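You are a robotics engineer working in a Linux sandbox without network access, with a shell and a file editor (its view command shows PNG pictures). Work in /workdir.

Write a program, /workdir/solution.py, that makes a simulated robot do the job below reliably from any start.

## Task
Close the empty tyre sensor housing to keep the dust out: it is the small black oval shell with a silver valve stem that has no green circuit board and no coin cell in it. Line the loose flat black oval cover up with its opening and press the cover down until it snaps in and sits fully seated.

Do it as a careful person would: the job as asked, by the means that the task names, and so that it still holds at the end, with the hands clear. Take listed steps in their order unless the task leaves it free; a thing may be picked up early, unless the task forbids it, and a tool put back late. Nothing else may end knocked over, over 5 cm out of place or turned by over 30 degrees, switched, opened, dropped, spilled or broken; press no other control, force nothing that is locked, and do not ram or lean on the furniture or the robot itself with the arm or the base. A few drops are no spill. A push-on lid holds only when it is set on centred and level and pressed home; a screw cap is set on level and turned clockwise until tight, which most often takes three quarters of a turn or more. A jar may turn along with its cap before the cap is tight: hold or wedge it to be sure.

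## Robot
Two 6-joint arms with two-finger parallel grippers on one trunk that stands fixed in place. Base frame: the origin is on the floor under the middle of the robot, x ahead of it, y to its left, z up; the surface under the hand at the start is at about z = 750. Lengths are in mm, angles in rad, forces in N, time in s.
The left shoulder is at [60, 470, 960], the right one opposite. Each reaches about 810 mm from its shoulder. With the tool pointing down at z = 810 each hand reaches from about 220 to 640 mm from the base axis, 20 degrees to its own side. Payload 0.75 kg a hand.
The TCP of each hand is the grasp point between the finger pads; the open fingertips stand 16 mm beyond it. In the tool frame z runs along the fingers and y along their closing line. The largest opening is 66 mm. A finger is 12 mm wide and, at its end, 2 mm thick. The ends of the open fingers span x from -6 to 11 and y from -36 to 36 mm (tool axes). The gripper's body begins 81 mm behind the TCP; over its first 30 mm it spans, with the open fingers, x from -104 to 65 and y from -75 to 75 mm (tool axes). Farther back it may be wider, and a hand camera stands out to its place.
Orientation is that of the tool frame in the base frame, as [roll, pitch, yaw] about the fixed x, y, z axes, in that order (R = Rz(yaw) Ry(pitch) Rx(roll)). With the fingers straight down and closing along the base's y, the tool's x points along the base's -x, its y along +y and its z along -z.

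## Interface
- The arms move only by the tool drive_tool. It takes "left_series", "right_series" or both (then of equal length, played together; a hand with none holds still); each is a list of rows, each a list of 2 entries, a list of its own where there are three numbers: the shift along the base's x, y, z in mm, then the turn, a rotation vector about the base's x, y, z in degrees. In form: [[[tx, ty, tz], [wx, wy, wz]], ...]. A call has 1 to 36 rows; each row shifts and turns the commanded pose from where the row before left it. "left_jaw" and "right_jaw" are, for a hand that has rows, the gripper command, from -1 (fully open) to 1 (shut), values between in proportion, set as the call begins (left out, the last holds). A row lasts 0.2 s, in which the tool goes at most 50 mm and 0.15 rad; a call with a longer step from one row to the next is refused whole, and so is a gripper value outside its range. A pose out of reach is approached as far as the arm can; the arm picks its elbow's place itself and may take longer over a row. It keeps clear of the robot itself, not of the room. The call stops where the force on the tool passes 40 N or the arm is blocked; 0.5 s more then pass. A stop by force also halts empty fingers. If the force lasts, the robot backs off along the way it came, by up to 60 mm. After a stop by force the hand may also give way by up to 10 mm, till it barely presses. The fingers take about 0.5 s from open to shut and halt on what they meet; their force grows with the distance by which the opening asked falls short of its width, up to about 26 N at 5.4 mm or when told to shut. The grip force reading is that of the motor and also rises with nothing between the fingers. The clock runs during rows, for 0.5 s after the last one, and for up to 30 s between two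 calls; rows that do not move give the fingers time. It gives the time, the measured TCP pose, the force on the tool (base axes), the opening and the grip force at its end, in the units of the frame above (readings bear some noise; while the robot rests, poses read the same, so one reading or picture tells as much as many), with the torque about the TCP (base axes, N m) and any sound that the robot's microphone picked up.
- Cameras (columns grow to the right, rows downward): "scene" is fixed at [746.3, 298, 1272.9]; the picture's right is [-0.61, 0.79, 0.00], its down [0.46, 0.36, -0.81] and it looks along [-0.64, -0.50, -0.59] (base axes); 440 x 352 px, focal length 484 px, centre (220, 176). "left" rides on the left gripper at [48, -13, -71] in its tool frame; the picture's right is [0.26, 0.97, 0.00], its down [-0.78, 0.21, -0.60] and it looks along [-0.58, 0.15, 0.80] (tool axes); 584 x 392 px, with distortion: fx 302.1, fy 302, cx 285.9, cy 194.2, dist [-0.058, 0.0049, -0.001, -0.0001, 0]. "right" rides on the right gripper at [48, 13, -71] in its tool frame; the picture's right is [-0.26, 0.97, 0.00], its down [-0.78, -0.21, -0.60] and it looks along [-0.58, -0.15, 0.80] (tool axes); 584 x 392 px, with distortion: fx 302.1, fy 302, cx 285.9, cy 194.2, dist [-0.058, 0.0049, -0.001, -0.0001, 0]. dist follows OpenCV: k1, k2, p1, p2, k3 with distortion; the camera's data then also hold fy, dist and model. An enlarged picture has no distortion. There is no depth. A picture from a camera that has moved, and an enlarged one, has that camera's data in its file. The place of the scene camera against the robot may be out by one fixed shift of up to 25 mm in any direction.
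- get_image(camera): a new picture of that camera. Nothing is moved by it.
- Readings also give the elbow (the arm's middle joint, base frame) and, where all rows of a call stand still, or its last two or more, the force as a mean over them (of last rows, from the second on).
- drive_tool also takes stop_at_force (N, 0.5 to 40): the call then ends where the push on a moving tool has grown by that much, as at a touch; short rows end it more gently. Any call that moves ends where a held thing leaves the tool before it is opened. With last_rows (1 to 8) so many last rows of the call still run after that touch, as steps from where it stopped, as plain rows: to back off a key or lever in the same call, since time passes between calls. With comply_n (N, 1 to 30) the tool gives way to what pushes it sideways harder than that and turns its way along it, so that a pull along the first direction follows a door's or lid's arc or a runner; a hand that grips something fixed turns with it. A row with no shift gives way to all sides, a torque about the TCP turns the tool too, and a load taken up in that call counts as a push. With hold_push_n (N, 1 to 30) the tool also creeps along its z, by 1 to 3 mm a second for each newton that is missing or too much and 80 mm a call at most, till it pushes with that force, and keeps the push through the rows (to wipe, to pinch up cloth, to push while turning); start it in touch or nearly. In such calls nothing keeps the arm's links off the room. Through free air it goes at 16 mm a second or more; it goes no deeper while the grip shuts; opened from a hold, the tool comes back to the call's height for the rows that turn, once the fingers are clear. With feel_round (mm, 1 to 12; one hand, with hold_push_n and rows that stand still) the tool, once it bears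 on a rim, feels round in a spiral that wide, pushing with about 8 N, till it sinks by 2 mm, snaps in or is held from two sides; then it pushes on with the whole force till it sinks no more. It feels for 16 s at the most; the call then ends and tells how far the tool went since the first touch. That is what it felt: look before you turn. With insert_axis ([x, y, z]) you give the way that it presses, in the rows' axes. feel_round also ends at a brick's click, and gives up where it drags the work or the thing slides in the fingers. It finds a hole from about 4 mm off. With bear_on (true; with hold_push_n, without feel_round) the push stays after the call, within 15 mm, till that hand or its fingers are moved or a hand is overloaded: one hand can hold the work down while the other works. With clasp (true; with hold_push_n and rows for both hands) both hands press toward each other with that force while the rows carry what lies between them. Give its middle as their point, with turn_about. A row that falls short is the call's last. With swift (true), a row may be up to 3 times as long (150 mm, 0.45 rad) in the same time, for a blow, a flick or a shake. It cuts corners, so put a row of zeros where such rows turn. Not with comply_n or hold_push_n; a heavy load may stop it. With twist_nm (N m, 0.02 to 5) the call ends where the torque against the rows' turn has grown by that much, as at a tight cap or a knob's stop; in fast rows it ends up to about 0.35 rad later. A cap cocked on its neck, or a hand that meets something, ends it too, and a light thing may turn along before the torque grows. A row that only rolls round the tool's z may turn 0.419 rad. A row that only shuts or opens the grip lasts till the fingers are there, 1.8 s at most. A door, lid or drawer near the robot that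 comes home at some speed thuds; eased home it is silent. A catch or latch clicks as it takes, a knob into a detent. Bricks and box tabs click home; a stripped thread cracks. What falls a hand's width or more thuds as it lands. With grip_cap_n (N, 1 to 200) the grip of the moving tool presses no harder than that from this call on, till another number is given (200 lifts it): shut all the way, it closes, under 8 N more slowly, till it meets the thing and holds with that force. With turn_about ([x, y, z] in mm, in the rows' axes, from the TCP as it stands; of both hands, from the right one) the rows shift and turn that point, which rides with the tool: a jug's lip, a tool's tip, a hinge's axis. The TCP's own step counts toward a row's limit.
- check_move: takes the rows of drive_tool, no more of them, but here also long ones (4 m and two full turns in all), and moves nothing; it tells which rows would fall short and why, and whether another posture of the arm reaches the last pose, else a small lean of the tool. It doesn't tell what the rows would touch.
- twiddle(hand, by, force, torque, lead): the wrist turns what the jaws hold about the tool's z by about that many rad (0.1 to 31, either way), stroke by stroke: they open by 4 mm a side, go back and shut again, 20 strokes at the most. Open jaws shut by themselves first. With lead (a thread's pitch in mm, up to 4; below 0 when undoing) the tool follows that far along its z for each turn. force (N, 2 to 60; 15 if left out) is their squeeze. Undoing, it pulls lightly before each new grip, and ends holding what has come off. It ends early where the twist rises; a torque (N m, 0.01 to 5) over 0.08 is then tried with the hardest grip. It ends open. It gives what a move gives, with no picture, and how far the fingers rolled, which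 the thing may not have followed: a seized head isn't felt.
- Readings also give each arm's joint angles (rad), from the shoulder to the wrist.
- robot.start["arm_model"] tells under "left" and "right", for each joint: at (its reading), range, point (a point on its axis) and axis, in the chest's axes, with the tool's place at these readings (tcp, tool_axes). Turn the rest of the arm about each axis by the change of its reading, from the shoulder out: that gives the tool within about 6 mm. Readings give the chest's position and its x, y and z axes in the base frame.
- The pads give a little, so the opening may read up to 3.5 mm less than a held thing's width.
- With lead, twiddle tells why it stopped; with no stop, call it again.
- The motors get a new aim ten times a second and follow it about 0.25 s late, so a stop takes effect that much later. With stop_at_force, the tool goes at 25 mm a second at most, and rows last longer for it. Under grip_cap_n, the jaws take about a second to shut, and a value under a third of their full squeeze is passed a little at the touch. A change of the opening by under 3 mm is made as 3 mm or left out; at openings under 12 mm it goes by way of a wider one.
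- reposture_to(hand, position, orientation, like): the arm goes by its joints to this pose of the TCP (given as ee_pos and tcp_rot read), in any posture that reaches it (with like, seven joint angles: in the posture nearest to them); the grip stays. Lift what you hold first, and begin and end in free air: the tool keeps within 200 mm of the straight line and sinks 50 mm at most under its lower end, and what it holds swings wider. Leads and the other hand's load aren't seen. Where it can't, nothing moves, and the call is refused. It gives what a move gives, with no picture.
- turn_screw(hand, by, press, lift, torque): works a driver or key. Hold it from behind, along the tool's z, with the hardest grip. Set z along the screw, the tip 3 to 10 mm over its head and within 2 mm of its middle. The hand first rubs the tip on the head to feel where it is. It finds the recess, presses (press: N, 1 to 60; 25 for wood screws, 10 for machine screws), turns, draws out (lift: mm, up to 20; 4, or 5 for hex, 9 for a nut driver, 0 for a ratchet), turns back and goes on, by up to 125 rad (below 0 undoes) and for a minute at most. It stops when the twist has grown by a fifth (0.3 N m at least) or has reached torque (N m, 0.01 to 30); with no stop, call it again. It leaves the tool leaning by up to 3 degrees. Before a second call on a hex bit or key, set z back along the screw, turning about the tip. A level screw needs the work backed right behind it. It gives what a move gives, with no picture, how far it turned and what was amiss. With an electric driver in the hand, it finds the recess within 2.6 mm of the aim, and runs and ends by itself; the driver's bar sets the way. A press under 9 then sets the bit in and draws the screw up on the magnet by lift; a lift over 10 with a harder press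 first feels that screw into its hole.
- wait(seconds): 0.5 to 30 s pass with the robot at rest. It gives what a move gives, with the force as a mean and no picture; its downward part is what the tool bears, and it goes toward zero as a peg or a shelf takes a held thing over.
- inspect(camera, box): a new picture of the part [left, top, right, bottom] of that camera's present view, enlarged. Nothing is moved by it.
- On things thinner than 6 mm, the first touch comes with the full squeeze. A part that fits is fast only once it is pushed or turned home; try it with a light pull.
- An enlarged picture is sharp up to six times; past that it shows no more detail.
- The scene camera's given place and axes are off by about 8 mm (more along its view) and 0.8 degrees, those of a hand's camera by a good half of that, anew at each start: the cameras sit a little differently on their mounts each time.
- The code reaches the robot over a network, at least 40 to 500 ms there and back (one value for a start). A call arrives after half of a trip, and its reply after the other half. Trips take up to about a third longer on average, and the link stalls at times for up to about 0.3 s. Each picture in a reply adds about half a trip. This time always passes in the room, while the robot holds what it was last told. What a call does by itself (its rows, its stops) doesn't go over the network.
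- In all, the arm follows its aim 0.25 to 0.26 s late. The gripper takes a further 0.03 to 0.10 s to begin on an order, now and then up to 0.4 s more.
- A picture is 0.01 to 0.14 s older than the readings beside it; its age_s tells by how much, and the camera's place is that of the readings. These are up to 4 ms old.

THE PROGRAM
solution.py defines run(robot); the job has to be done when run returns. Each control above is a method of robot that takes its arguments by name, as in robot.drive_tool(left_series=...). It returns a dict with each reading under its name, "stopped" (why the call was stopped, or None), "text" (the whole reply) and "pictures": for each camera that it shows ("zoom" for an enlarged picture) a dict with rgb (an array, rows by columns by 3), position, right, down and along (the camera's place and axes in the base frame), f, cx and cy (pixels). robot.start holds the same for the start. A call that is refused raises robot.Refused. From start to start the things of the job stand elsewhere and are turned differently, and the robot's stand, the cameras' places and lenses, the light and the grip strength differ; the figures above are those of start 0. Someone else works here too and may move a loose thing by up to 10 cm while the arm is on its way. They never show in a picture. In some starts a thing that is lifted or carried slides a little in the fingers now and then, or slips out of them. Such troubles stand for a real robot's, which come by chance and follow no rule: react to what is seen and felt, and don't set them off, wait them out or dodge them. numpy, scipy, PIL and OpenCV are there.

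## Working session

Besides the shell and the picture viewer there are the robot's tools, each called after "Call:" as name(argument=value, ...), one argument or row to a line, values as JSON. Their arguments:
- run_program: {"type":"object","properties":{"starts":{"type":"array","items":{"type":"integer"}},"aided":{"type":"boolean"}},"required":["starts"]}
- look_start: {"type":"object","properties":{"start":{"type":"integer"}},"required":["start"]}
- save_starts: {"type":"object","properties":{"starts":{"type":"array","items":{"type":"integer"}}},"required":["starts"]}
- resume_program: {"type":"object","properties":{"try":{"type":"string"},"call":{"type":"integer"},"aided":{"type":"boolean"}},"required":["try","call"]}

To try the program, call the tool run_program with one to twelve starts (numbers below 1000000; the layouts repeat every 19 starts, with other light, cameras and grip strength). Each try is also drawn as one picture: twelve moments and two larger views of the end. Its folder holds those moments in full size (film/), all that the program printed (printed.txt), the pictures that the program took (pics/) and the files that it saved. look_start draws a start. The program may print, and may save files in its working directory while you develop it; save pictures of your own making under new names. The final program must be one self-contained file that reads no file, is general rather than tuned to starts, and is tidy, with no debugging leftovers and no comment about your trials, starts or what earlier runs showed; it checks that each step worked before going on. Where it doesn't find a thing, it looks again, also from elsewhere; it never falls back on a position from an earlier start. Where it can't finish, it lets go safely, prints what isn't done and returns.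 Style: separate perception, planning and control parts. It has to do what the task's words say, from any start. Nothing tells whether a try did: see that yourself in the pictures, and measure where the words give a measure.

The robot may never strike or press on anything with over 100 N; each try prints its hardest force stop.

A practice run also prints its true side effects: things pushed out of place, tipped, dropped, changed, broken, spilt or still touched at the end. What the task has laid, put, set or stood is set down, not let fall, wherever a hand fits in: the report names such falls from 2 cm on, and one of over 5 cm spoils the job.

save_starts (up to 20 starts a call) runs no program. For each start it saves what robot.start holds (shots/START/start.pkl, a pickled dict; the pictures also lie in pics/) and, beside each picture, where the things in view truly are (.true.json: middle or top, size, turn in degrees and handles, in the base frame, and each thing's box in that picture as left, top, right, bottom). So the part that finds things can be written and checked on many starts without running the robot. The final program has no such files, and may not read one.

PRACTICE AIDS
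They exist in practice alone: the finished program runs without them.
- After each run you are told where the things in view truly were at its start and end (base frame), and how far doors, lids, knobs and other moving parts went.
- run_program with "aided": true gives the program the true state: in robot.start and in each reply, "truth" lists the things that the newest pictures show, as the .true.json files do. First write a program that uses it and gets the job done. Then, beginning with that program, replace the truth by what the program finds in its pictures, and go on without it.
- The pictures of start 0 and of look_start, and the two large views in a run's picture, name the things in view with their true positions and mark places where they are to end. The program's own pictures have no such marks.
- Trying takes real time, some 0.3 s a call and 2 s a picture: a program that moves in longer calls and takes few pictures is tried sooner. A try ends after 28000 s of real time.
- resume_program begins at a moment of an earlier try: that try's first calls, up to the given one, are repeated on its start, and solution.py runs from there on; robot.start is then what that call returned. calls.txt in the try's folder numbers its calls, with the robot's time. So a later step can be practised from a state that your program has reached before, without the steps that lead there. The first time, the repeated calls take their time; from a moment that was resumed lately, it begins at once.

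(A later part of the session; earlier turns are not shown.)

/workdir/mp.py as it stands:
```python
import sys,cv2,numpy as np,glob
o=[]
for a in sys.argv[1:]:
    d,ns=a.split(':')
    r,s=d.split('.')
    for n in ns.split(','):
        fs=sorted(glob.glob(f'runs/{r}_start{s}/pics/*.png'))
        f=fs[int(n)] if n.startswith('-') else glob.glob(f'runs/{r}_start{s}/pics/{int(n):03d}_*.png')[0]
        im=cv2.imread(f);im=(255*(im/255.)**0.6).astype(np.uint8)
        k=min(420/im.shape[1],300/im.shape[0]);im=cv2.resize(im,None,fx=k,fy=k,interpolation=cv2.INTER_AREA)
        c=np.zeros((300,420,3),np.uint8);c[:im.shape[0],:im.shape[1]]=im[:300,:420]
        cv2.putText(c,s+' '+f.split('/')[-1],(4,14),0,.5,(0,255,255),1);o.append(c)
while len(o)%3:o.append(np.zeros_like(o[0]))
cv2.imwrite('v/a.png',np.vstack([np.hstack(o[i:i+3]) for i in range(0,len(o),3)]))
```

View /workdir/runs/073_start506/film.png

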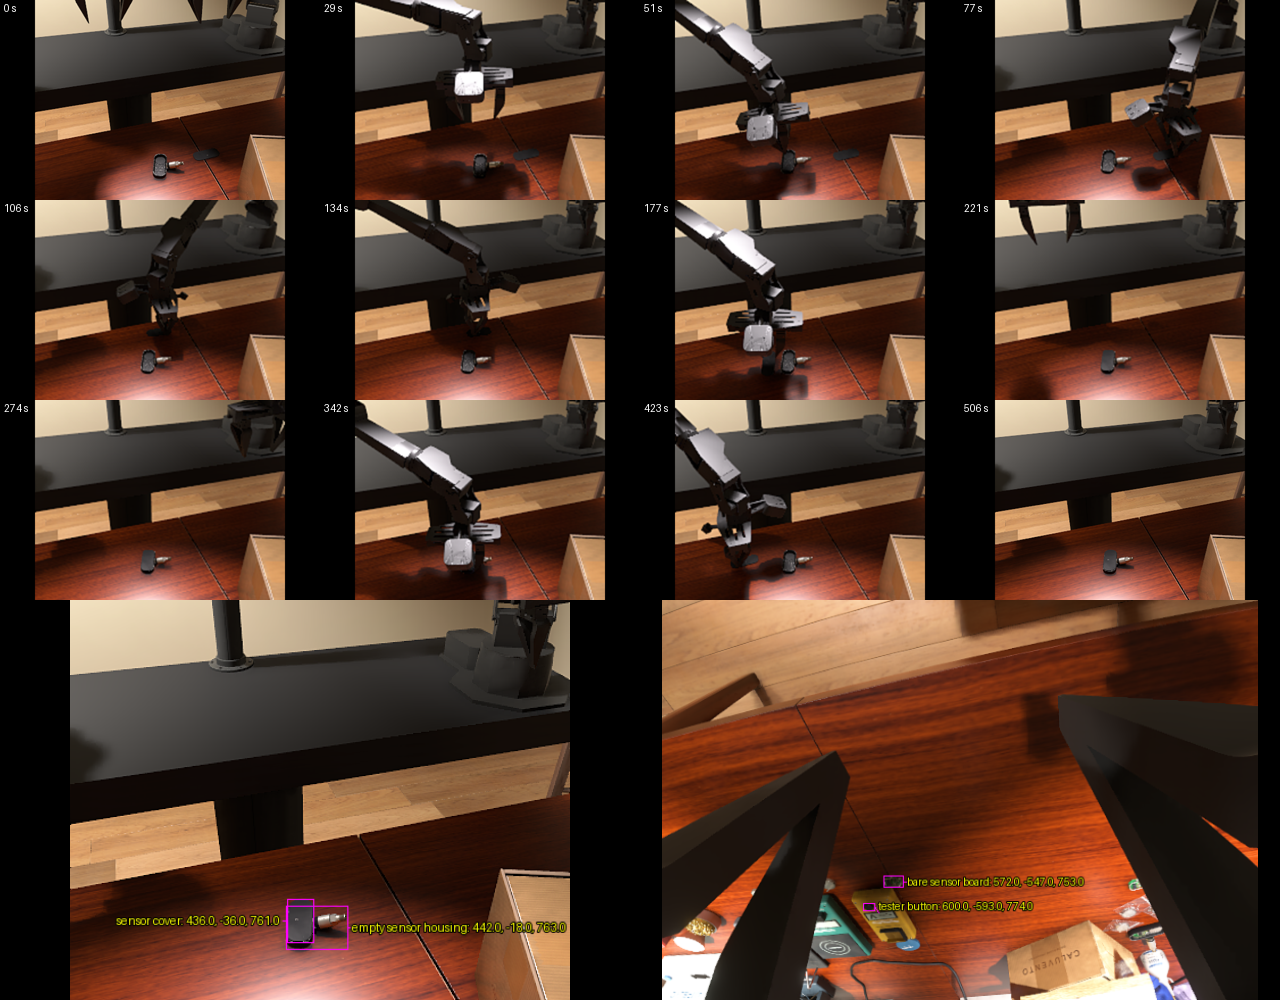

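Call:
run_program(
  starts=[512,513,514,515,516,517,518,519,520,521,522,523],
)

```text
start 512: the program ran to its end; ended at 237 s after 197 calls; force stops 0; side effects: none; picture: runs/074_start512/film.png
truly, at the start (base frame, mm): empty sensor housing middle [397.0, -160.0, 763.0], turned -141.0 degrees; sensor cover middle [400.0, 100.0, 751.0], turned -90.0 degrees; spares box lid middle [620.0, 176.0, 898.0], turned to -0.0 degrees (shut 0.0, open 150.0); valve nut middle [403.0, -172.0, 764.0], turned to 0.0 degrees (shut 0.0, open 720.0); spares box middle [622.0, 185.0, 825.0], turned -21.0 degrees; sensor board middle [606.0, -180.0, 753.0], turned -77.0 degrees; old coin cell middle [600.0, -156.0, 753.0], turned -77.0 degrees; thread spool middle [664.0, 168.0, 774.0], turned -90.0 degrees; nail brush middle [490.0, 430.0, 767.0], turned -115.0 degrees; zip bag flap middle [666.0, -157.0, 752.0], turned to -0.0 degrees (shut 0.0, open 120.0); zip bag middle [675.0, -171.0, 753.0], turned -90.0 degrees; new coin cell middle [688.0, -184.0, 753.0], turned -132.0 degrees; new coin cell middle [684.0, -137.0, 755.0], turned -65.0 degrees; bare sensor board middle [522.0, -547.0, 753.0], turned -95.0 degrees; zip bag middle [699.0, -123.0, 755.0], turned -90.0 degrees; zip bag middle [730.0, -183.0, 753.0], turned -90.0 degrees
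truly, at the end (base frame, mm): empty sensor housing middle [397.0, -160.0, 763.0], turned -141.0 degrees; nail brush middle [490.0, 430.0, 767.0], turned -115.0 degrees; valve nut middle [403.0, -172.0, 764.0], turned to -0.0 degrees (shut 0.0, open 720.0); sensor cover middle [385.0, -145.0, 761.0], turned -141.0 degrees; bare sensor board middle [522.0, -547.0, 753.0], turned -95.0 degrees; tester button middle [550.0, -593.0, 774.0], slid to -0.0 (shut 0.0, open 2.0); sponge middle [565.0, 570.0, 766.0]; spares box lid middle [620.0, 176.0, 898.0], turned to -0.0 degrees (shut 0.0, open 150.0); marker pen middle [490.0, 680.0, 759.0], turned -15.0 degrees; spares box middle [622.0, 185.0, 825.0], turned -21.0 degrees; cell tester middle [600.0, -585.0, 764.0], turned -90.0 degrees
truly, parts that move: spares box lid turns from 0 (shut) to 150 (open) degrees: -0 at the start, -0 to -0 on the way, -0 at the end; valve nut turns from 0 (shut) to 720 (open) degrees: 0 at the start, 0 to 0 on the way, -0 at the end; zip bag flap turns from 0 (shut) to 120 (open) degrees: -0 at the start, -0 to -0 on the way, -0 at the end; zip bag flap turns from 0 (shut) to 120 (open) degrees: -0 at the start, -0 to -0 on the way, -0 at the end; zip bag flap turns from 0 (shut) to 120 (open) degrees: -0 at the start, -0 to -0 on the way, -0 at the end; lamp switch slides from 0 (shut) to 12 (open) mm: 12 at the start, 12 to 12 on the way, 12 at the end; tester button slides from 0 (shut) to 2 (open) mm: -0 at the start, -0 to -0 on the way, -0 at the end; valve nut turns from 0 (shut) to 720 (open) degrees: 0 at the start, 0 to 0 on the way, 0 at the end
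Setback: the left arm stopped in row 4 (left hand): the held thing left the tool; the commanded pose is now the measured one.
Setback: the right arm stopped in row 6 (right hand): the held thing left the tool; the commanded pose is now the measured one.

start 513: the program ran to its end; ended at 154 s after 124 calls; force stops 0; side effects: none; picture: runs/074_start513/film.png
truly, at the start (base frame, mm): empty sensor housing middle [390.0, -135.0, 763.0], turned 67.0 degrees; valve nut middle [380.0, -127.0, 764.0], turned to 0.0 degrees (shut 0.0, open 720.0); sensor cover middle [450.0, 100.0, 751.0], turned -90.0 degrees; spares box lid middle [670.0, 176.0, 898.0], turned to -0.0 degrees (shut 0.0, open 150.0); old coin cell middle [650.0, -156.0, 753.0], turned -77.0 degrees; sensor board middle [656.0, -181.0, 753.0], turned -77.0 degrees; spares box middle [672.0, 184.0, 825.0], turned -21.0 degrees; zip bag flap middle [676.0, -56.0, 752.0], turned to -0.0 degrees (shut 0.0, open 120.0); zip bag middle [687.0, -70.0, 753.0], turned -90.0 degrees; new coin cell middle [699.0, -85.0, 753.0], turned 28.0 degrees; zip bag flap middle [716.0, -157.0, 752.0], turned to -0.0 degrees (shut 0.0, open 120.0); zip bag middle [725.0, -171.0, 753.0], turned -90.0 degrees; new coin cell middle [734.0, -137.0, 755.0], turned -66.0 degrees; new coin cell middle [738.0, -184.0, 753.0], turned -132.0 degrees; nail brush middle [540.0, 430.0, 767.0], turned -115.0 degrees
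truly, at the end (base frame, mm): empty sensor housing middle [392.0, -133.0, 763.0], turned 67.0 degrees; valve nut middle [381.0, -125.0, 764.0], turned to 0.0 degrees (shut 0.0, open 720.0); sensor cover middle [410.0, -140.0, 761.0], turned -113.0 degrees; bare sensor board middle [572.0, -547.0, 753.0], turned -95.0 degrees; tester button middle [600.0, -593.0, 774.0], slid to -0.0 (shut 0.0, open 2.0)
truly, parts that move: valve nut turns from 0 (shut) to 720 (open) degrees: 0 at the start, 0 to 0 on the way, 0 at the end; spares box lid turns from 0 (shut) to 150 (open) degrees: -0 at the start, -0 to -0 on the way, -0 at the end; zip bag flap turns from 0 (shut) to 120 (open) degrees: -0 at the start, -0 to -0 on the way, -0 at the end; zip bag flap turns from 0 (shut) to 120 (open) degrees: -0 at the start, -0 to -0 on the way, -0 at the end; lamp switch slides from 0 (shut) to 12 (open) mm: 12 at the start, 12 to 12 on the way, 12 at the end; tester button slides from 0 (shut) to 2 (open) mm: -0 at the start, -0 to -0 on the way, -0 at the end; zip bag flap turns from 0 (shut) to 120 (open) degrees: -0 at the start, -0 to -0 on the way, -0 at the end; valve nut turns from 0 (shut) to 720 (open) degrees: 0 at the start, 0 to 0 on the way, 0 at the end

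start 514: the program ran to its end; ended at 117 s after 105 calls; force stops 0; side effects: none; picture: runs/074_start514/film.png
truly, at the start (base frame, mm): empty sensor housing middle [283.0, -98.0, 763.0], turned 52.0 degrees; spares box lid middle [620.0, 226.0, 898.0], turned to -0.0 degrees (shut 0.0, open 150.0); valve nut middle [275.0, -88.0, 764.0], turned to 0.0 degrees (shut 0.0, open 720.0); spares box middle [622.0, 235.0, 825.0], turned -21.0 degrees; sensor cover middle [400.0, 150.0, 751.0], turned -90.0 degrees; nail brush middle [490.0, 480.0, 767.0], turned -115.0 degrees; thread spool middle [664.0, 218.0, 774.0], turned -90.0 degrees; old coin cell middle [600.0, -106.0, 753.0], turned -77.0 degrees; sensor board middle [606.0, -130.0, 753.0], turned -77.0 degrees; zip bag flap middle [626.0, -6.0, 752.0], turned to -0.0 degrees (shut 0.0, open 120.0); zip bag middle [637.0, -20.0, 753.0], turned -90.0 degrees; new coin cell middle [649.0, -34.0, 753.0], turned 28.0 degrees; zip bag flap middle [666.0, -107.0, 752.0], turned to -0.0 degrees (shut 0.0, open 120.0); zip bag middle [675.0, -121.0, 753.0], turned -90.0 degrees; new coin cell middle [684.0, -87.0, 755.0], turned -65.0 degrees; old coin cell middle [696.0, 37.0, 755.0], turned -83.0 degrees
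truly, at the end (base frame, mm): empty sensor housing middle [283.0, -98.0, 763.0], turned 52.0 degrees; nail brush middle [490.0, 480.0, 767.0], turned -115.0 degrees; sensor cover middle [298.0, -109.0, 761.0], turned -128.0 degrees; valve nut middle [275.0, -87.0, 764.0], turned to 0.0 degrees (shut 0.0, open 720.0); bare sensor board middle [522.0, -497.0, 753.0], turned -95.0 degrees; tester button middle [550.0, -543.0, 774.0], slid to -0.0 (shut 0.0, open 2.0); new coin cell middle [511.0, -602.0, 753.0], turned -50.0 degrees; spares box lid middle [620.0, 226.0, 898.0], turned to -0.0 degrees (shut 0.0, open 150.0); spares box middle [622.0, 235.0, 825.0], turned -21.0 degrees; cell tester middle [600.0, -535.0, 764.0], turned -90.0 degrees; sponge middle [565.0, 620.0, 766.0]
truly, parts that move: spares box lid turns from 0 (shut) to 150 (open) degrees: -0 at the start, -0 to -0 on the way, -0 at the end; valve nut turns from 0 (shut) to 720 (open) degrees: 0 at the start, 0 to 0 on the way, 0 at the end; zip bag flap turns from 0 (shut) to 120 (open) degrees: -0 at the start, -0 to -0 on the way, -0 at the end; zip bag flap turns from 0 (shut) to 120 (open) degrees: -0 at the start, -0 to -0 on the way, -0 at the end; lamp switch slides from 0 (shut) to 12 (open) mm: 12 at the start, 12 to 12 on the way, 12 at the end; tester button slides from 0 (shut) to 2 (open) mm: -0 at the start, -0 to -0 on the way, -0 at the end; zip bag flap turns from 0 (shut) to 120 (open) degrees: -0 at the start, -0 to -0 on the way, -0 at the end; valve nut turns from 0 (shut) to 720 (open) degrees: 0 at the start, 0 to 0 on the way, 0 at the end

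start 515: the program ran to its end; ended at 170 s after 147 calls; force stops 0; side effects: none; picture: runs/074_start515/film.png
truly, at the start (base frame, mm): empty sensor housing middle [418.0, -16.0, 763.0], turned -87.0 degrees; spares box lid middle [620.0, 176.0, 898.0], turned to -0.0 degrees (shut 0.0, open 150.0); valve nut middle [431.0, -19.0, 764.0], turned to 0.0 degrees (shut 0.0, open 720.0); nail brush middle [490.0, 430.0, 767.0], turned -115.0 degrees; spares box middle [622.0, 185.0, 825.0], turned -21.0 degrees; sensor cover middle [400.0, 100.0, 751.0], turned -90.0 degrees; old coin cell middle [600.0, -156.0, 753.0], turned -77.0 degrees; sensor board middle [606.0, -180.0, 753.0], turned -77.0 degrees; thread spool middle [664.0, 168.0, 774.0], turned -90.0 degrees; zip bag flap middle [626.0, -56.0, 752.0], turned to -0.0 degrees (shut 0.0, open 120.0); zip bag middle [637.0, -70.0, 753.0], turned -90.0 degrees; new coin cell middle [649.0, -84.0, 753.0], turned 28.0 degrees; zip bag flap middle [666.0, -157.0, 752.0], turned to -0.0 degrees (shut 0.0, open 120.0); sponge middle [565.0, 570.0, 766.0]; new coin cell middle [684.0, -137.0, 755.0], turned -65.0 degrees
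truly, at the end (base frame, mm): empty sensor housing middle [419.0, -15.0, 763.0], turned -87.0 degrees; nail brush middle [490.0, 430.0, 767.0], turned -115.0 degrees; bare sensor board middle [522.0, -547.0, 753.0], turned -95.0 degrees; tester button middle [550.0, -593.0, 774.0], slid to -0.0 (shut 0.0, open 2.0); sponge middle [565.0, 570.0, 766.0]; spares box lid middle [620.0, 176.0, 898.0], turned to -0.0 degrees (shut 0.0, open 150.0); marker pen middle [490.0, 680.0, 759.0], turned -15.0 degrees; sensor cover middle [400.0, -16.0, 761.0], turned -88.0 degrees; spares box middle [622.0, 185.0, 825.0], turned -21.0 degrees
truly, parts that move: spares box lid turns from 0 (shut) to 150 (open) degrees: -0 at the start, -0 to -0 on the way, -0 at the end; valve nut turns from 0 (shut) to 720 (open) degrees: 0 at the start, 0 to 0 on the way, 0 at the end; zip bag flap turns from 0 (shut) to 120 (open) degrees: -0 at the start, -0 to -0 on the way, -0 at the end; zip bag flap turns from 0 (shut) to 120 (open) degrees: -0 at the start, -0 to -0 on the way, -0 at the end; lamp switch slides from 0 (shut) to 12 (open) mm: 12 at the start, 12 to 12 on the way, 12 at the end; tester button slides from 0 (shut) to 2 (open) mm: -0 at the start, -0 to -0 on the way, -0 at the end; zip bag flap turns from 0 (shut) to 120 (open) degrees: -0 at the start, -0 to -0 on the way, -0 at the end; valve nut turns from 0 (shut) to 720 (open) degrees: 0 at the start, 0 to 0 on the way, 0 at the end
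Setback: the cover is not where it was.
Setback: the cover is not where it was.

start 516: the program ran to its end; ended at 166 s after 124 calls; force stops 0; side effects: none; picture: runs/074_start516/film.png
truly, at the start (base frame, mm): empty sensor housing middle [376.0, -116.0, 763.0], turned 153.0 degrees; valve nut middle [367.0, -126.0, 764.0], turned to 0.0 degrees (shut 0.0, open 720.0); sensor cover middle [400.0, 100.0, 751.0], turned -90.0 degrees; spares box lid middle [620.0, 176.0, 898.0], turned to -0.0 degrees (shut 0.0, open 150.0); spares box middle [622.0, 185.0, 825.0], turned -21.0 degrees; old coin cell middle [600.0, -156.0, 753.0], turned -77.0 degrees; sensor board middle [606.0, -180.0, 753.0], turned -77.0 degrees; zip bag flap middle [626.0, -56.0, 752.0], turned to -0.0 degrees (shut 0.0, open 120.0); zip bag middle [637.0, -70.0, 753.0], turned -90.0 degrees; new coin cell middle [649.0, -84.0, 753.0], turned 28.0 degrees; thread spool middle [664.0, 168.0, 774.0], turned -90.0 degrees; nail brush middle [490.0, 430.0, 767.0], turned -115.0 degrees; zip bag flap middle [666.0, -157.0, 752.0], turned to -0.0 degrees (shut 0.0, open 120.0); new coin cell middle [684.0, -137.0, 755.0], turned -65.0 degrees; zip bag middle [675.0, -171.0, 753.0], turned -90.0 degrees; zip bag middle [699.0, -123.0, 755.0], turned -90.0 degrees
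truly, at the end (base frame, mm): empty sensor housing middle [377.0, -115.0, 763.0], turned 153.0 degrees; lamp switch middle [283.0, 586.0, 786.0], slid to 12.0 (shut 0.0, open 12.0); nail brush middle [490.0, 430.0, 767.0], turned -115.0 degrees; valve nut middle [368.0, -125.0, 764.0], turned to 0.0 degrees (shut 0.0, open 720.0); sensor cover middle [386.0, -98.0, 761.0], turned 153.0 degrees; bare sensor board middle [522.0, -547.0, 753.0], turned -95.0 degrees; sponge middle [565.0, 570.0, 766.0]; spares box lid middle [620.0, 176.0, 898.0], turned to -0.0 degrees (shut 0.0, open 150.0); marker pen middle [490.0, 680.0, 759.0], turned -15.0 degrees; spares box middle [622.0, 185.0, 825.0], turned -21.0 degrees; cell tester middle [600.0, -585.0, 764.0], turned -90.0 degrees
truly, parts that move: valve nut turns from 0 (shut) to 720 (open) degrees: 0 at the start, 0 to 0 on the way, 0 at the end; spares box lid turns from 0 (shut) to 150 (open) degrees: -0 at the start, -0 to -0 on the way, -0 at the end; zip bag flap turns from 0 (shut) to 120 (open) degrees: -0 at the start, -0 to -0 on the way, -0 at the end; zip bag flap turns from 0 (shut) to 120 (open) degrees: -0 at the start, -0 to -0 on the way, -0 at the end; lamp switch slides from 0 (shut) to 12 (open) mm: 12 at the start, 12 to 12 on the way, 12 at the end; tester button slides from 0 (shut) to 2 (open) mm: -0 at the start, -0 to -0 on the way, -0 at the end; zip bag flap turns from 0 (shut) to 120 (open) degrees: -0 at the start, -0 to -0 on the way, -0 at the end; valve nut turns from 0 (shut) to 720 (open) degrees: 0 at the start, 0 to 0 on the way, 0 at the end

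start 517: the program ran to its end; ended at 135 s after 111 calls; force stops 0; side effects: none; picture: runs/074_start517/film.png
truly, at the start (base frame, mm): empty sensor housing middle [381.0, -95.0, 763.0], turned -102.0 degrees; sensor cover middle [400.0, 100.0, 751.0], turned -90.0 degrees; spares box lid middle [620.0, 176.0, 898.0], turned to -0.0 degrees (shut 0.0, open 150.0); spares box middle [622.0, 184.0, 825.0], turned -21.0 degrees; valve nut middle [393.0, -101.0, 764.0], turned to 0.0 degrees (shut 0.0, open 720.0); thread spool middle [664.0, 168.0, 774.0], turned -90.0 degrees; nail brush middle [490.0, 430.0, 767.0], turned -115.0 degrees; zip bag flap middle [626.0, -56.0, 752.0], turned to -0.0 degrees (shut 0.0, open 120.0); zip bag middle [637.0, -70.0, 753.0], turned -90.0 degrees; old coin cell middle [696.0, -13.0, 755.0], turned -83.0 degrees; new coin cell middle [649.0, -85.0, 753.0], turned 28.0 degrees; old coin cell middle [600.0, -156.0, 753.0], turned -77.0 degrees; open tyre sensor middle [716.0, -24.0, 763.0], turned -83.0 degrees; sensor board middle [699.0, -38.0, 755.0], turned -83.0 degrees; sensor board middle [606.0, -181.0, 753.0], turned -77.0 degrees; valve nut middle [730.0, -28.0, 765.0], turned to 0.0 degrees (shut 0.0, open 720.0)
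truly, at the end (base frame, mm): empty sensor housing middle [381.0, -94.0, 763.0], turned -102.0 degrees; sensor cover middle [362.0, -90.0, 761.0], turned -102.0 degrees; valve nut middle [393.0, -100.0, 764.0], turned to 0.0 degrees (shut 0.0, open 720.0); bare sensor board middle [522.0, -547.0, 753.0], turned -95.0 degrees; sponge middle [565.0, 570.0, 766.0]; spares box lid middle [620.0, 176.0, 898.0], turned to -0.0 degrees (shut 0.0, open 150.0); marker pen middle [490.0, 680.0, 759.0], turned -15.0 degrees; spares box middle [622.0, 184.0, 825.0], turned -21.0 degrees
truly, parts that move: spares box lid turns from 0 (shut) to 150 (open) degrees: -0 at the start, -0 to -0 on the way, -0 at the end; valve nut turns from 0 (shut) to 720 (open) degrees: 0 at the start, 0 to 0 on the way, 0 at the end; zip bag flap turns from 0 (shut) to 120 (open) degrees: -0 at the start, -0 to -0 on the way, -0 at the end; valve nut turns from 0 (shut) to 720 (open) degrees: 0 at the start, 0 to 0 on the way, 0 at the end; valve nut turns from 0 (shut) to 720 (open) degrees: 0 at the start, 0 to 0 on the way, 0 at the end; lamp switch slides from 0 (shut) to 12 (open) mm: 12 at the start, 12 to 12 on the way, 12 at the end; tester button slides from 0 (shut) to 2 (open) mm: -0 at the start, -0 to -0 on the way, -0 at the end; zip bag flap turns from 0 (shut) to 120 (open) degrees: -0 at the start, -0 to -0 on the way, -0 at the end

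start 518: the program ran to its end; ended at 104 s after 75 calls; force stops 0; side effects: none; picture: runs/074_start518/film.png
truly, at the start (base frame, mm): empty sensor housing middle [326.0, 21.0, 763.0], turned 22.0 degrees; valve nut middle [324.0, 34.0, 764.0], turned to 0.0 degrees (shut 0.0, open 720.0); sensor cover middle [450.0, 100.0, 751.0], turned -90.0 degrees; spares box lid middle [670.0, 176.0, 898.0], turned to -0.0 degrees (shut 0.0, open 150.0); spares box middle [672.0, 184.0, 825.0], turned -21.0 degrees; old coin cell middle [650.0, -156.0, 753.0], turned -77.0 degrees; nail brush middle [540.0, 430.0, 767.0], turned -115.0 degrees; sensor board middle [656.0, -181.0, 753.0], turned -77.0 degrees; zip bag flap middle [676.0, -56.0, 752.0], turned to -0.0 degrees (shut 0.0, open 120.0); zip bag middle [687.0, -70.0, 753.0], turned -90.0 degrees; new coin cell middle [699.0, -85.0, 753.0], turned 28.0 degrees; zip bag flap middle [716.0, -157.0, 752.0], turned to -0.0 degrees (shut 0.0, open 120.0); new coin cell middle [734.0, -137.0, 755.0], turned -66.0 degrees; zip bag middle [725.0, -171.0, 753.0], turned -90.0 degrees
truly, at the end (base frame, mm): empty sensor housing middle [326.0, 20.0, 763.0], turned 22.0 degrees; nail brush middle [540.0, 430.0, 767.0], turned -115.0 degrees; valve nut middle [324.0, 33.0, 764.0], turned to 0.0 degrees (shut 0.0, open 720.0); bare sensor board middle [572.0, -547.0, 753.0], turned -95.0 degrees; sensor cover middle [333.0, 2.0, 761.0], turned 21.0 degrees; tester button middle [600.0, -593.0, 774.0], slid to -0.0 (shut 0.0, open 2.0)
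truly, parts that move: valve nut turns from 0 (shut) to 720 (open) degrees: 0 at the start, 0 to 0 on the way, 0 at the end; spares box lid turns from 0 (shut) to 150 (open) degrees: -0 at the start, -0 to -0 on the way, -0 at the end; zip bag flap turns from 0 (shut) to 120 (open) degrees: -0 at the start, -0 to -0 on the way, -0 at the end; zip bag flap turns from 0 (shut) to 120 (open) degrees: -0 at the start, -0 to -0 on the way, -0 at the end; lamp switch slides from 0 (shut) to 12 (open) mm: 12 at the start, 12 to 12 on the way, 12 at the end; tester button slides from 0 (shut) to 2 (open) mm: -0 at the start, -0 to -0 on the way, -0 at the end; valve nut turns from 0 (shut) to 720 (open) degrees: 0 at the start, 0 to 0 on the way, 0 at the end; valve nut turns from 0 (shut) to 720 (open) degrees: 0 at the start, 0 to 0 on the way, 0 at the end

start 519: the program ran to its end; ended at 154 s after 104 calls; force stops 0; side effects: none; picture: runs/074_start519/film.png
truly, at the start (base frame, mm): empty sensor housing middle [364.0, -33.0, 763.0], turned 94.0 degrees; valve nut middle [351.0, -31.0, 764.0], turned to 0.0 degrees (shut 0.0, open 720.0); sensor cover middle [400.0, 150.0, 751.0], turned -90.0 degrees; spares box lid middle [620.0, 226.0, 898.0], turned to -0.0 degrees (shut 0.0, open 150.0); spares box middle [622.0, 235.0, 825.0], turned -21.0 degrees; old coin cell middle [600.0, -106.0, 753.0], turned -77.0 degrees; sensor board middle [606.0, -130.0, 753.0], turned -77.0 degrees; zip bag flap middle [626.0, -6.0, 752.0], turned to -0.0 degrees (shut 0.0, open 120.0); thread spool middle [664.0, 218.0, 774.0], turned -90.0 degrees; zip bag middle [637.0, -20.0, 753.0], turned -90.0 degrees; new coin cell middle [649.0, -34.0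, 753.0], turned 28.0 degrees; nail brush middle [490.0, 480.0, 767.0], turned -115.0 degrees; zip bag flap middle [666.0, -107.0, 752.0], turned to -0.0 degrees (shut 0.0, open 120.0); new coin cell middle [684.0, -87.0, 755.0], turned -65.0 degrees; zip bag middle [675.0, -121.0, 753.0], turned -90.0 degrees; zip bag middle [699.0, -73.0, 755.0], turned -90.0 degrees
truly, at the end (base frame, mm): empty sensor housing middle [353.0, -18.0, 763.0], turned 94.0 degrees; lamp switch middle [283.0, 636.0, 786.0], slid to 12.0 (shut 0.0, open 12.0); nail brush middle [490.0, 480.0, 767.0], turned -115.0 degrees; bare sensor board middle [522.0, -497.0, 753.0], turned -95.0 degrees; tester button middle [550.0, -543.0, 774.0], slid to -0.0 (shut 0.0, open 2.0); spares box lid middle [620.0, 226.0, 898.0], turned to -0.0 degrees (shut 0.0, open 150.0); new coin cell middle [511.0, -602.0, 753.0], turned -50.0 degrees; spares box middle [622.0, 235.0, 825.0], turned -21.0 degrees; valve nut middle [340.0, -16.0, 764.0], turned to 0.0 degrees (shut 0.0, open 720.0); sensor cover middle [372.0, -17.0, 761.0], turned -87.0 degrees; cell tester middle [600.0, -535.0, 764.0], turned -90.0 degrees; sponge middle [565.0, 620.0, 766.0]; reader switch middle [559.0, -630.0, 777.0], slid to 0.0 (shut 0.0, open 12.0)
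truly, parts that move: valve nut turns from 0 (shut) to 720 (open) degrees: 0 at the start, 0 to 0 on the way, 0 at the end; spares box lid turns from 0 (shut) to 150 (open) degrees: -0 at the start, -0 to -0 on the way, -0 at the end; zip bag flap turns from 0 (shut) to 120 (open) degrees: -0 at the start, -0 to -0 on the way, -0 at the end; zip bag flap turns from 0 (shut) to 120 (open) degrees: -0 at the start, -0 to -0 on the way, -0 at the end; lamp switch slides from 0 (shut) to 12 (open) mm: 12 at the start, 12 to 12 on the way, 12 at the end; tester button slides from 0 (shut) to 2 (open) mm: -0 at the start, -0 to -0 on the way, -0 at the end; reader switch slides from 0 (shut) to 12 (open) mm: 0 at the start, 0 to 0 on the way, 0 at the end; valve nut turns from 0 (shut) to 720 (open) degrees: 0 at the start, 0 to 0 on the way, 0 at the end

start 520: the program ran to its end; ended at 296 s after 229 calls; force stops 0; side effects: none; picture: runs/074_start520/film.png
truly, at the start (base frame, mm): empty sensor housing middle [482.0, -4.0, 763.0], turned 31.0 degrees; spares box lid middle [670.0, 176.0, 898.0], turned to -0.0 degrees (shut 0.0, open 150.0); nail brush middle [540.0, 430.0, 767.0], turned -115.0 degrees; sensor cover middle [450.0, 100.0, 751.0], turned -90.0 degrees; spares box middle [672.0, 184.0, 825.0], turned -21.0 degrees; valve nut middle [478.0, 9.0, 764.0], turned to 0.0 degrees (shut 0.0, open 720.0); thread spool middle [714.0, 168.0, 774.0], turned -90.0 degrees; old coin cell middle [650.0, -156.0, 753.0], turned -77.0 degrees; sponge middle [615.0, 570.0, 766.0]; sensor board middle [656.0, -181.0, 753.0], turned -77.0 degrees; zip bag flap middle [676.0, -56.0, 752.0], turned to -0.0 degrees (shut 0.0, open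 120.0)
truly, at the end (base frame, mm): empty sensor housing middle [496.0, -8.0, 763.0], turned 31.0 degrees; bare sensor board middle [572.0, -547.0, 753.0], turned -95.0 degrees; tester button middle [600.0, -593.0, 774.0], slid to -0.0 (shut 0.0, open 2.0)
truly, parts that move: spares box lid turns from 0 (shut) to 150 (open) degrees: -0 at the start, -0 to -0 on the way, -0 at the end; valve nut turns from 0 (shut) to 720 (open) degrees: 0 at the start, 0 to 0 on the way, 0 at the end; zip bag flap turns from 0 (shut) to 120 (open) degrees: -0 at the start, -0 to -0 on the way, -0 at the end; lamp switch slides from 0 (shut) to 12 (open) mm: 12 at the start, 12 to 12 on the way, 12 at the end; tester button slides from 0 (shut) to 2 (open) mm: -0 at the start, -0 to -0 on the way, -0 at the end; zip bag flap turns from 0 (shut) to 120 (open) degrees: -0 at the start, -0 to -0 on the way, -0 at the end; zip bag flap turns from 0 (shut) to 120 (open) degrees: -0 at the start, -0 to -0 on the way, -0 at the end; valve nut turns from 0 (shut) to 720 (open) degrees: 0 at the start, 0 to 0 on the way, 0 at the end
Setback: the housing is not where it was.

start 521: the program ran to its end; ended at 153 s after 115 calls; force stops 0; side effects: none; picture: runs/074_start521/film.png
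truly, at the start (base frame, mm): empty sensor housing middle [342.0, -159.0, 763.0], turned 59.0 degrees; sensor cover middle [400.0, 50.0, 751.0], turned -90.0 degrees; valve nut middle [332.0, -150.0, 764.0], turned to 0.0 degrees (shut 0.0, open 720.0); spares box lid middle [620.0, 126.0, 898.0], turned to -0.0 degrees (shut 0.0, open 150.0); old coin cell middle [600.0, -206.0, 753.0], turned -77.0 degrees; sensor board middle [606.0, -231.0, 753.0], turned -77.0 degrees; spares box middle [622.0, 134.0, 825.0], turned -21.0 degrees; zip bag flap middle [666.0, -207.0, 752.0], turned to -0.0 degrees (shut 0.0, open 120.0); zip bag flap middle [626.0, -106.0, 752.0], turned to -0.0 degrees (shut 0.0, open 120.0); new coin cell middle [649.0, -135.0, 753.0], turned 28.0 degrees; zip bag middle [637.0, -120.0, 753.0], turned -90.0 degrees; zip bag middle [675.0, -221.0, 753.0], turned -90.0 degrees; new coin cell middle [684.0, -187.0, 755.0], turned -66.0 degrees; new coin cell middle [688.0, -234.0, 753.0], turned -132.0 degrees; zip bag middle [699.0, -173.0, 755.0], turned -90.0 degrees; thread spool middle [664.0, 118.0, 774.0], turned -90.0 degrees
truly, at the end (base frame, mm): empty sensor housing middle [341.0, -159.0, 763.0], turned 59.0 degrees; nail brush middle [490.0, 380.0, 767.0], turned -115.0 degrees; sensor cover middle [358.0, -169.0, 761.0], turned -121.0 degrees; valve nut middle [332.0, -150.0, 764.0], turned to -0.0 degrees (shut 0.0, open 720.0); sponge middle [565.0, 520.0, 766.0]; marker pen middle [490.0, 630.0, 759.0], turned -15.0 degrees; bare sensor board middle [522.0, -597.0, 753.0], turned -95.0 degrees; sensor board middle [606.0, -231.0, 753.0], turned -77.0 degrees; old coin cell middle [600.0, -206.0, 753.0], turned -77.0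 degrees
truly, parts that move: valve nut turns from 0 (shut) to 720 (open) degrees: 0 at the start, 0 to 0 on the way, -0 at the end; spares box lid turns from 0 (shut) to 150 (open) degrees: -0 at the start, -0 to -0 on the way, -0 at the end; zip bag flap turns from 0 (shut) to 120 (open) degrees: -0 at the start, -0 to -0 on the way, -0 at the end; zip bag flap turns from 0 (shut) to 120 (open) degrees: -0 at the start, -0 to -0 on the way, -0 at the end; lamp switch slides from 0 (shut) to 12 (open) mm: 12 at the start, 12 to 12 on the way, 12 at the end; zip bag flap turns from 0 (shut) to 120 (open) degrees: -0 at the start, -0 to -0 on the way, -0 at the end; valve nut turns from 0 (shut) to 720 (open) degrees: 0 at the start, 0 to 0 on the way, 0 at the end; valve nut turns from 0 (shut) to 720 (open) degrees: 0 at the start, 0 to 0 on the way, 0 at the end

start 522: the program ran to its end; ended at 152 s after 113 calls; force stops 0; side effects: none; picture: runs/074_start522/film.png
truly, at the start (base frame, mm): empty sensor housing middle [376.0, -121.0, 763.0], turned -171.0 degrees; sensor cover middle [400.0, 150.0, 751.0], turned -90.0 degrees; spares box lid middle [620.0, 226.0, 898.0], turned to -0.0 degrees (shut 0.0, open 150.0); spares box middle [622.0, 234.0, 825.0], turned -21.0 degrees; valve nut middle [375.0, -134.0, 764.0], turned to 0.0 degrees (shut 0.0, open 720.0); thread spool middle [664.0, 218.0, 774.0], turned -90.0 degrees; nail brush middle [490.0, 480.0, 767.0], turned -115.0 degrees; zip bag flap middle [626.0, -6.0, 752.0], turned to -0.0 degrees (shut 0.0, open 120.0); old coin cell middle [600.0, -106.0, 753.0], turned -77.0 degrees; zip bag middle [637.0, -20.0, 753.0], turned -90.0 degrees; old coin cell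 middle [696.0, 37.0, 755.0], turned -83.0 degrees; sensor board middle [606.0, -131.0, 753.0], turned -77.0 degrees; new coin cell middle [649.0, -35.0, 753.0], turned 28.0 degrees; open tyre sensor middle [716.0, 26.0, 763.0], turned -83.0 degrees; sensor board middle [699.0, 12.0, 755.0], turned -83.0 degrees; valve nut middle [730.0, 22.0, 765.0], turned to 0.0 degrees (shut 0.0, open 720.0)
truly, at the end (base frame, mm): empty sensor housing middle [376.0, -121.0, 763.0], turned -171.0 degrees; valve nut middle [375.0, -135.0, 764.0], turned to 0.0 degrees (shut 0.0, open 720.0); bare sensor board middle [522.0, -497.0, 753.0], turned -95.0 degrees; sensor cover middle [373.0, -102.0, 761.0], turned -170.0 degrees; tester button middle [550.0, -543.0, 774.0], slid to -0.0 (shut 0.0, open 2.0); new coin cell middle [511.0, -602.0, 753.0], turned -50.0 degrees; spares box lid middle [620.0, 226.0, 898.0], turned to -0.0 degrees (shut 0.0, open 150.0); spares box middle [622.0, 234.0, 825.0], turned -21.0 degrees; cell tester middle [600.0, -535.0, 764.0], turned -90.0 degrees; reader switch middle [559.0, -630.0, 777.0], slid to 0.0 (shut 0.0, open 12.0); sponge middle [565.0, 620.0, 766.0]
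truly, parts that move: spares box lid turns from 0 (shut) to 150 (open) degrees: -0 at the start, -0 to -0 on the way, -0 at the end; valve nut turns from 0 (shut) to 720 (open) degrees: 0 at the start, 0 to 0 on the way, 0 at the end; zip bag flap turns from 0 (shut) to 120 (open) degrees: -0 at the start, -0 to -0 on the way, -0 at the end; valve nut turns from 0 (shut) to 720 (open) degrees: 0 at the start, 0 to 0 on the way, 0 at the end; valve nut turns from 0 (shut) to 720 (open) degrees: 0 at the start, 0 to 0 on the way, 0 at the end; zip bag flap turns from 0 (shut) to 120 (open) degrees: -0 at the start, -0 to -0 on the way, -0 at the end; zip bag flap turns from 0 (shut) to 120 (open) degrees: -0 at the start, -0 to -0 on the way, -0 at the end; lamp switch slides from 0 (shut) to 12 (open) mm: 12 at the start, 12 to 12 on the way, 12 at the end

start 523: the program ran to its end; ended at 131 s after 93 calls; force stops 0; side effects: none; picture: runs/074_start523/film.png
truly, at the start (base frame, mm): empty sensor housing middle [334.0, 29.0, 763.0], turned -104.0 degrees; valve nut middle [345.0, 23.0, 764.0], turned to 0.0 degrees (shut 0.0, open 720.0); sensor cover middle [400.0, 100.0, 751.0], turned -90.0 degrees; spares box lid middle [620.0, 176.0, 898.0], turned to -0.0 degrees (shut 0.0, open 150.0); nail brush middle [490.0, 430.0, 767.0], turned -115.0 degrees; spares box middle [622.0, 185.0, 825.0], turned -21.0 degrees; old coin cell middle [600.0, -156.0, 753.0], turned -77.0 degrees; zip bag flap middle [626.0, -56.0, 752.0], turned to -0.0 degrees (shut 0.0, open 120.0); thread spool middle [664.0, 168.0, 774.0], turned -90.0 degrees; sensor board middle [606.0, -180.0, 753.0], turned -77.0 degrees; zip bag middle [637.0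, -70.0, 753.0], turned -90.0 degrees; sponge middle [565.0, 570.0, 766.0]; new coin cell middle [649.0, -84.0, 753.0], turned 28.0 degrees; zip bag flap middle [666.0, -157.0, 752.0], turned to -0.0 degrees (shut 0.0, open 120.0); new coin cell middle [684.0, -137.0, 755.0], turned -65.0 degrees
truly, at the end (base frame, mm): empty sensor housing middle [334.0, 29.0, 763.0], turned -104.0 degrees; lamp switch middle [283.0, 586.0, 786.0], slid to 12.0 (shut 0.0, open 12.0); nail brush middle [490.0, 430.0, 767.0], turned -115.0 degrees; bare sensor board middle [522.0, -547.0, 753.0], turned -95.0 degrees; tester button middle [550.0, -593.0, 774.0], slid to -0.0 (shut 0.0, open 2.0); sponge middle [565.0, 570.0, 766.0]; sensor cover middle [315.0, 34.0, 761.0], turned -104.0 degrees; spares box lid middle [620.0, 176.0, 898.0], turned to -0.0 degrees (shut 0.0, open 150.0); valve nut middle [345.0, 23.0, 764.0], turned to -0.0 degrees (shut 0.0, open 720.0); marker pen middle [490.0, 680.0, 759.0], turned -15.0 degrees; spares box middle [622.0, 185.0, 825.0], turned -21.0 degrees
truly, parts that move: valve nut turns from 0 (shut) to 720 (open) degrees: 0 at the start, 0 to 0 on the way, -0 at the end; spares box lid turns from 0 (shut) to 150 (open) degrees: -0 at the start, -0 to -0 on the way, -0 at the end; zip bag flap turns from 0 (shut) to 120 (open) degrees: -0 at the start, -0 to -0 on the way, -0 at the end; zip bag flap turns from 0 (shut) to 120 (open) degrees: -0 at the start, -0 to -0 on the way, -0 at the end; lamp switch slides from 0 (shut) to 12 (open) mm: 12 at the start, 12 to 12 on the way, 12 at the end; tester button slides from 0 (shut) to 2 (open) mm: -0 at the start, -0 to -0 on the way, -0 at the end; valve nut turns from 0 (shut) to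 720 (open) degrees: 0 at the start, 0 to 0 on the way, 0 at the end; zip bag flap turns from 0 (shut) to 120 (open) degrees: -0 at the start, -0 to -0 on the way, -0 at the end
```

```bash
cd /workdir && cmp solution.py runs/074_start523/solution.py && cmp solution.py runs/073_start500/solution.py && echo same; grep -l "Not done" runs/07[34]_start*/printed.txt; grep -n "#" solution.py | cut -c1-150; grep -n "^import\|^from" solution.py; python3 -m pyflakes solution.py 2>&1 | head; ls runs/074_start515/pics | head -60 | tr '\n' ' '; python3 mp.py 074.520:-1,-2 074.512:-1
```

```text
same
12:# ---------------------------------------------------------------- geometry
98:# ---------------------------------------------------------------- the parts and the gripper
100:# A part's frame lies in the middle of its top, with x along its length and z up. Its outline is a
101:# rounded rectangle: length, width and corner radius. The housing's valve stem points along -y.
108:MARK = np.array([0.6, -4.0, 0.0])    # the small light ring on the cover
111:# The light specks on the housing's rim and on its floor. They show in light and shade, where its black outline doesn't.
132:# The frame between the fingertips, in the tool frame: z up along the fingers, x toward the camera.
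135:PAD_GIVE = 0.6    # the opening reads this much less than the width of a firmly held thing
144:# ---------------------------------------------------------------- perception
250:# ---- the cover, by the outline of its top
350:# ---- a cover that may lean on the housing, black on black, by its mark
401:# ---- the housing, by its specks
518:# ---- the fingers
556:# ---------------------------------------------------------------- planning
558:REACH = 560.0           # of the wrist from the shoulder's axis, as far as the arm is steady
559:SPARE_REACH = 12.0      # a part may lie this much farther and still be worked on
560:LAST_STRETCH = 165.0    # how much farther a leaning hand gets
561:WRIST_LENGTH = 216.0    # from the wrist to the fingertips
562:GRIP_PLACE = 18.5       # the cover is held this far from its middle, which keeps the fingers off the stem
563:LOW_PLACE = 22.0        # the same for a cover on the housing, where the fingers go down past the stem
564:RELEASE_GAP = 6.0       # between the fingertips and the rim, while the cover is lined up
565:CARRY_HEIGHT = 42.0     # of the fingertips over the table: clear of the stem, yet a short fall
567:ELBOW_ROOM = 20.0       # that the fingers want beside the housing when they pick the cover up
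568:HANDOVER_ROOM = 35.0    # the same, with a reserve, where one hand lays the cover down for the other
704:# ---------------------------------------------------------------- control
758:    # How far each joint's command has to lead before the joint moves, how far it sags (rad), and its N mm per rad.
972:# ---------------------------------------------------------------- the job
994:    # ---- moving between places
1024:    # ---- looking
1089:    # ---- sliding things with the shut fingertips
1120:    # ---- handling the cover
1261:    # ---- closing the housing
1366:    # ---- leaving the closed housing as it was first seen
1394:    # ---- setbacks
3:import copy
4:from collections import namedtuple
5:from itertools import product
7:import cv2
8:import numpy as np
9:from scipy.spatial import cKDTree
10:from scipy.spatial.transform import Rotation
python3.13: No module named pyflakes
000_left.json 000_left.png 000_right.json 000_right.png 000_scene.json 000_scene.png 003_left.json 003_left.png 007_right.json 007_right.png 009_left.json 009_left.png 010_zoom.json 010_zoom.png 011_zoom.json 011_zoom.png 012_zoom.json 012_zoom.png 013_zoom.json 013_zoom.png 014_zoom.json 014_zoom.png 019_right.json 019_right.png 020_zoom.json 020_zoom.png 022_zoom.json 022_zoom.png 026_zoom.json 026_zoom.png 029_zoom.json 029_zoom.png 031_zoom.json 031_zoom.png 042_zoom.json 042_zoom.png 045_zoom.json 045_zoom.png 054_zoom.json 054_zoom.png 073_zoom.json 073_zoom.png 075_zoom.json 075_zoom.png 076_right.json 076_right.png 077_zoom.json 077_zoom.png 078_zoom.json 078_zoom.png 079_zoom.json 079_zoom.png 080_zoom.json 080_zoom.png 081_zoom.json 081_zoom.png 086_right.json 086_right.png 087_zoom.json 087_zoom.png 
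```

View /workdir/v/a.png

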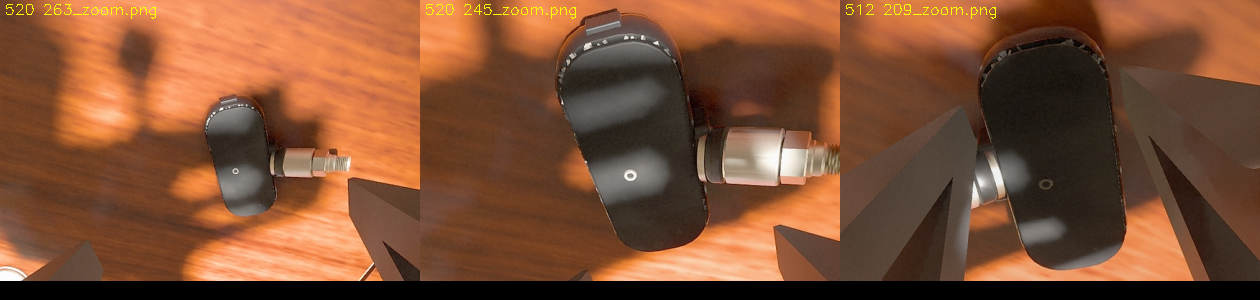

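View /workdir/runs/074_start515/film.png

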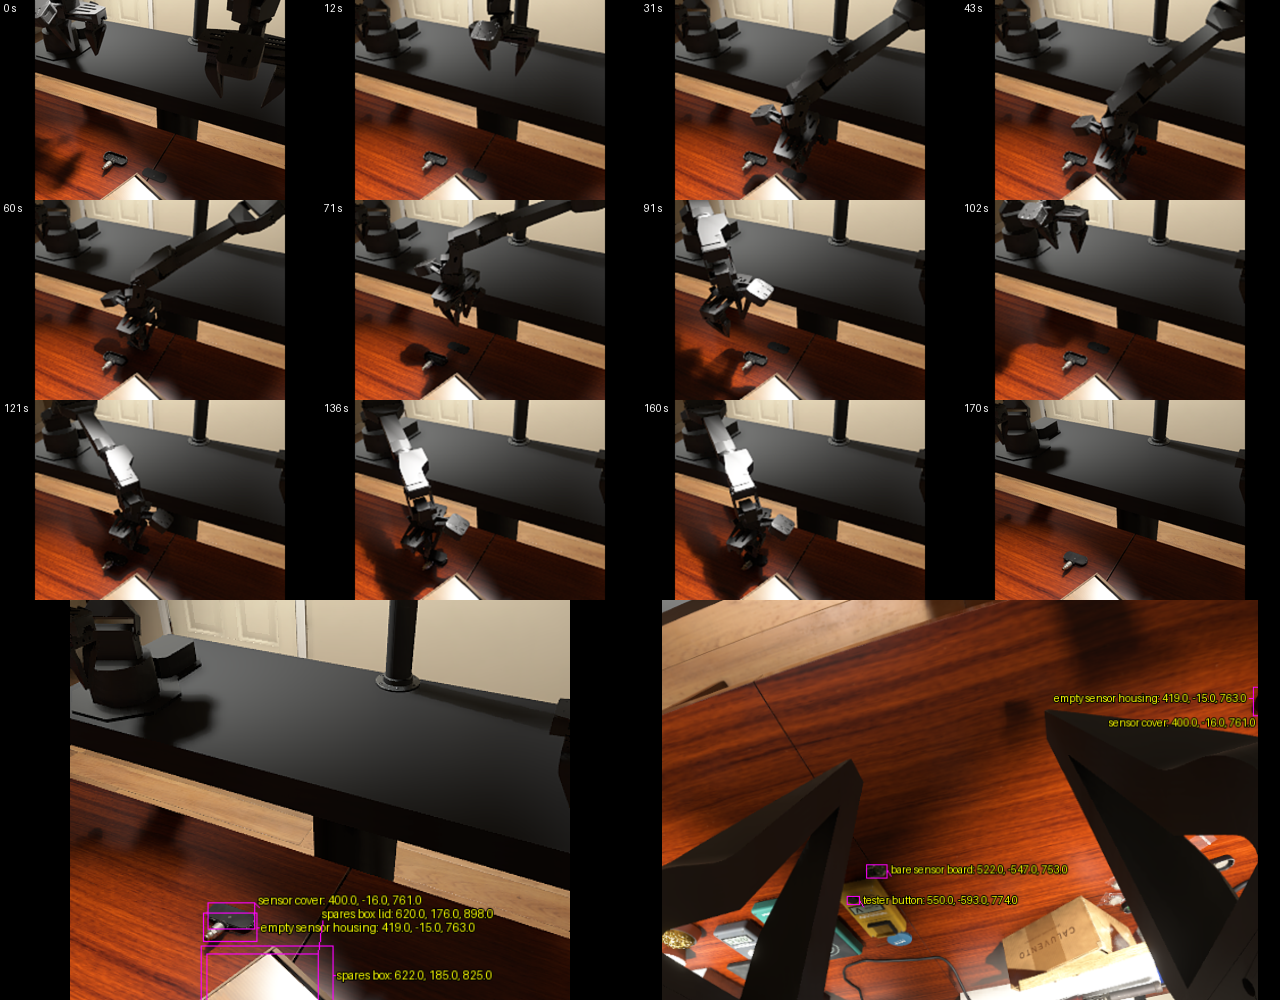

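```bash
cd /workdir && ls runs/074_start515/pics/*.png | xargs -n1 basename | tr '\n' ' ' | cut -c1-900; python3 mp.py 074.515:73,75,76,77,78,81,86,87,88
```

```text
000_left.png 000_right.png 000_scene.png 003_left.png 007_right.png 009_left.png 010_zoom.png 011_zoom.png 012_zoom.png 013_zoom.png 014_zoom.png 019_right.png 020_zoom.png 022_zoom.png 026_zoom.png 029_zoom.png 031_zoom.png 042_zoom.png 045_zoom.png 054_zoom.png 073_zoom.png 075_zoom.png 076_right.png 077_zoom.png 078_zoom.png 079_zoom.png 080_zoom.png 081_zoom.png 086_right.png 087_zoom.png 088_zoom.png 091_zoom.png 093_zoom.png 095_zoom.png 102_right.png 103_zoom.png 104_zoom.png 106_zoom.png 109_zoom.png 111_zoom.png 113_zoom.png 117_zoom.png 120_zoom.png 128_zoom.png 132_zoom.png 134_zoom.png 135_zoom.png 137_zoom.png 139_zoom.png 146_zoom.png 150_zoom.png 
```

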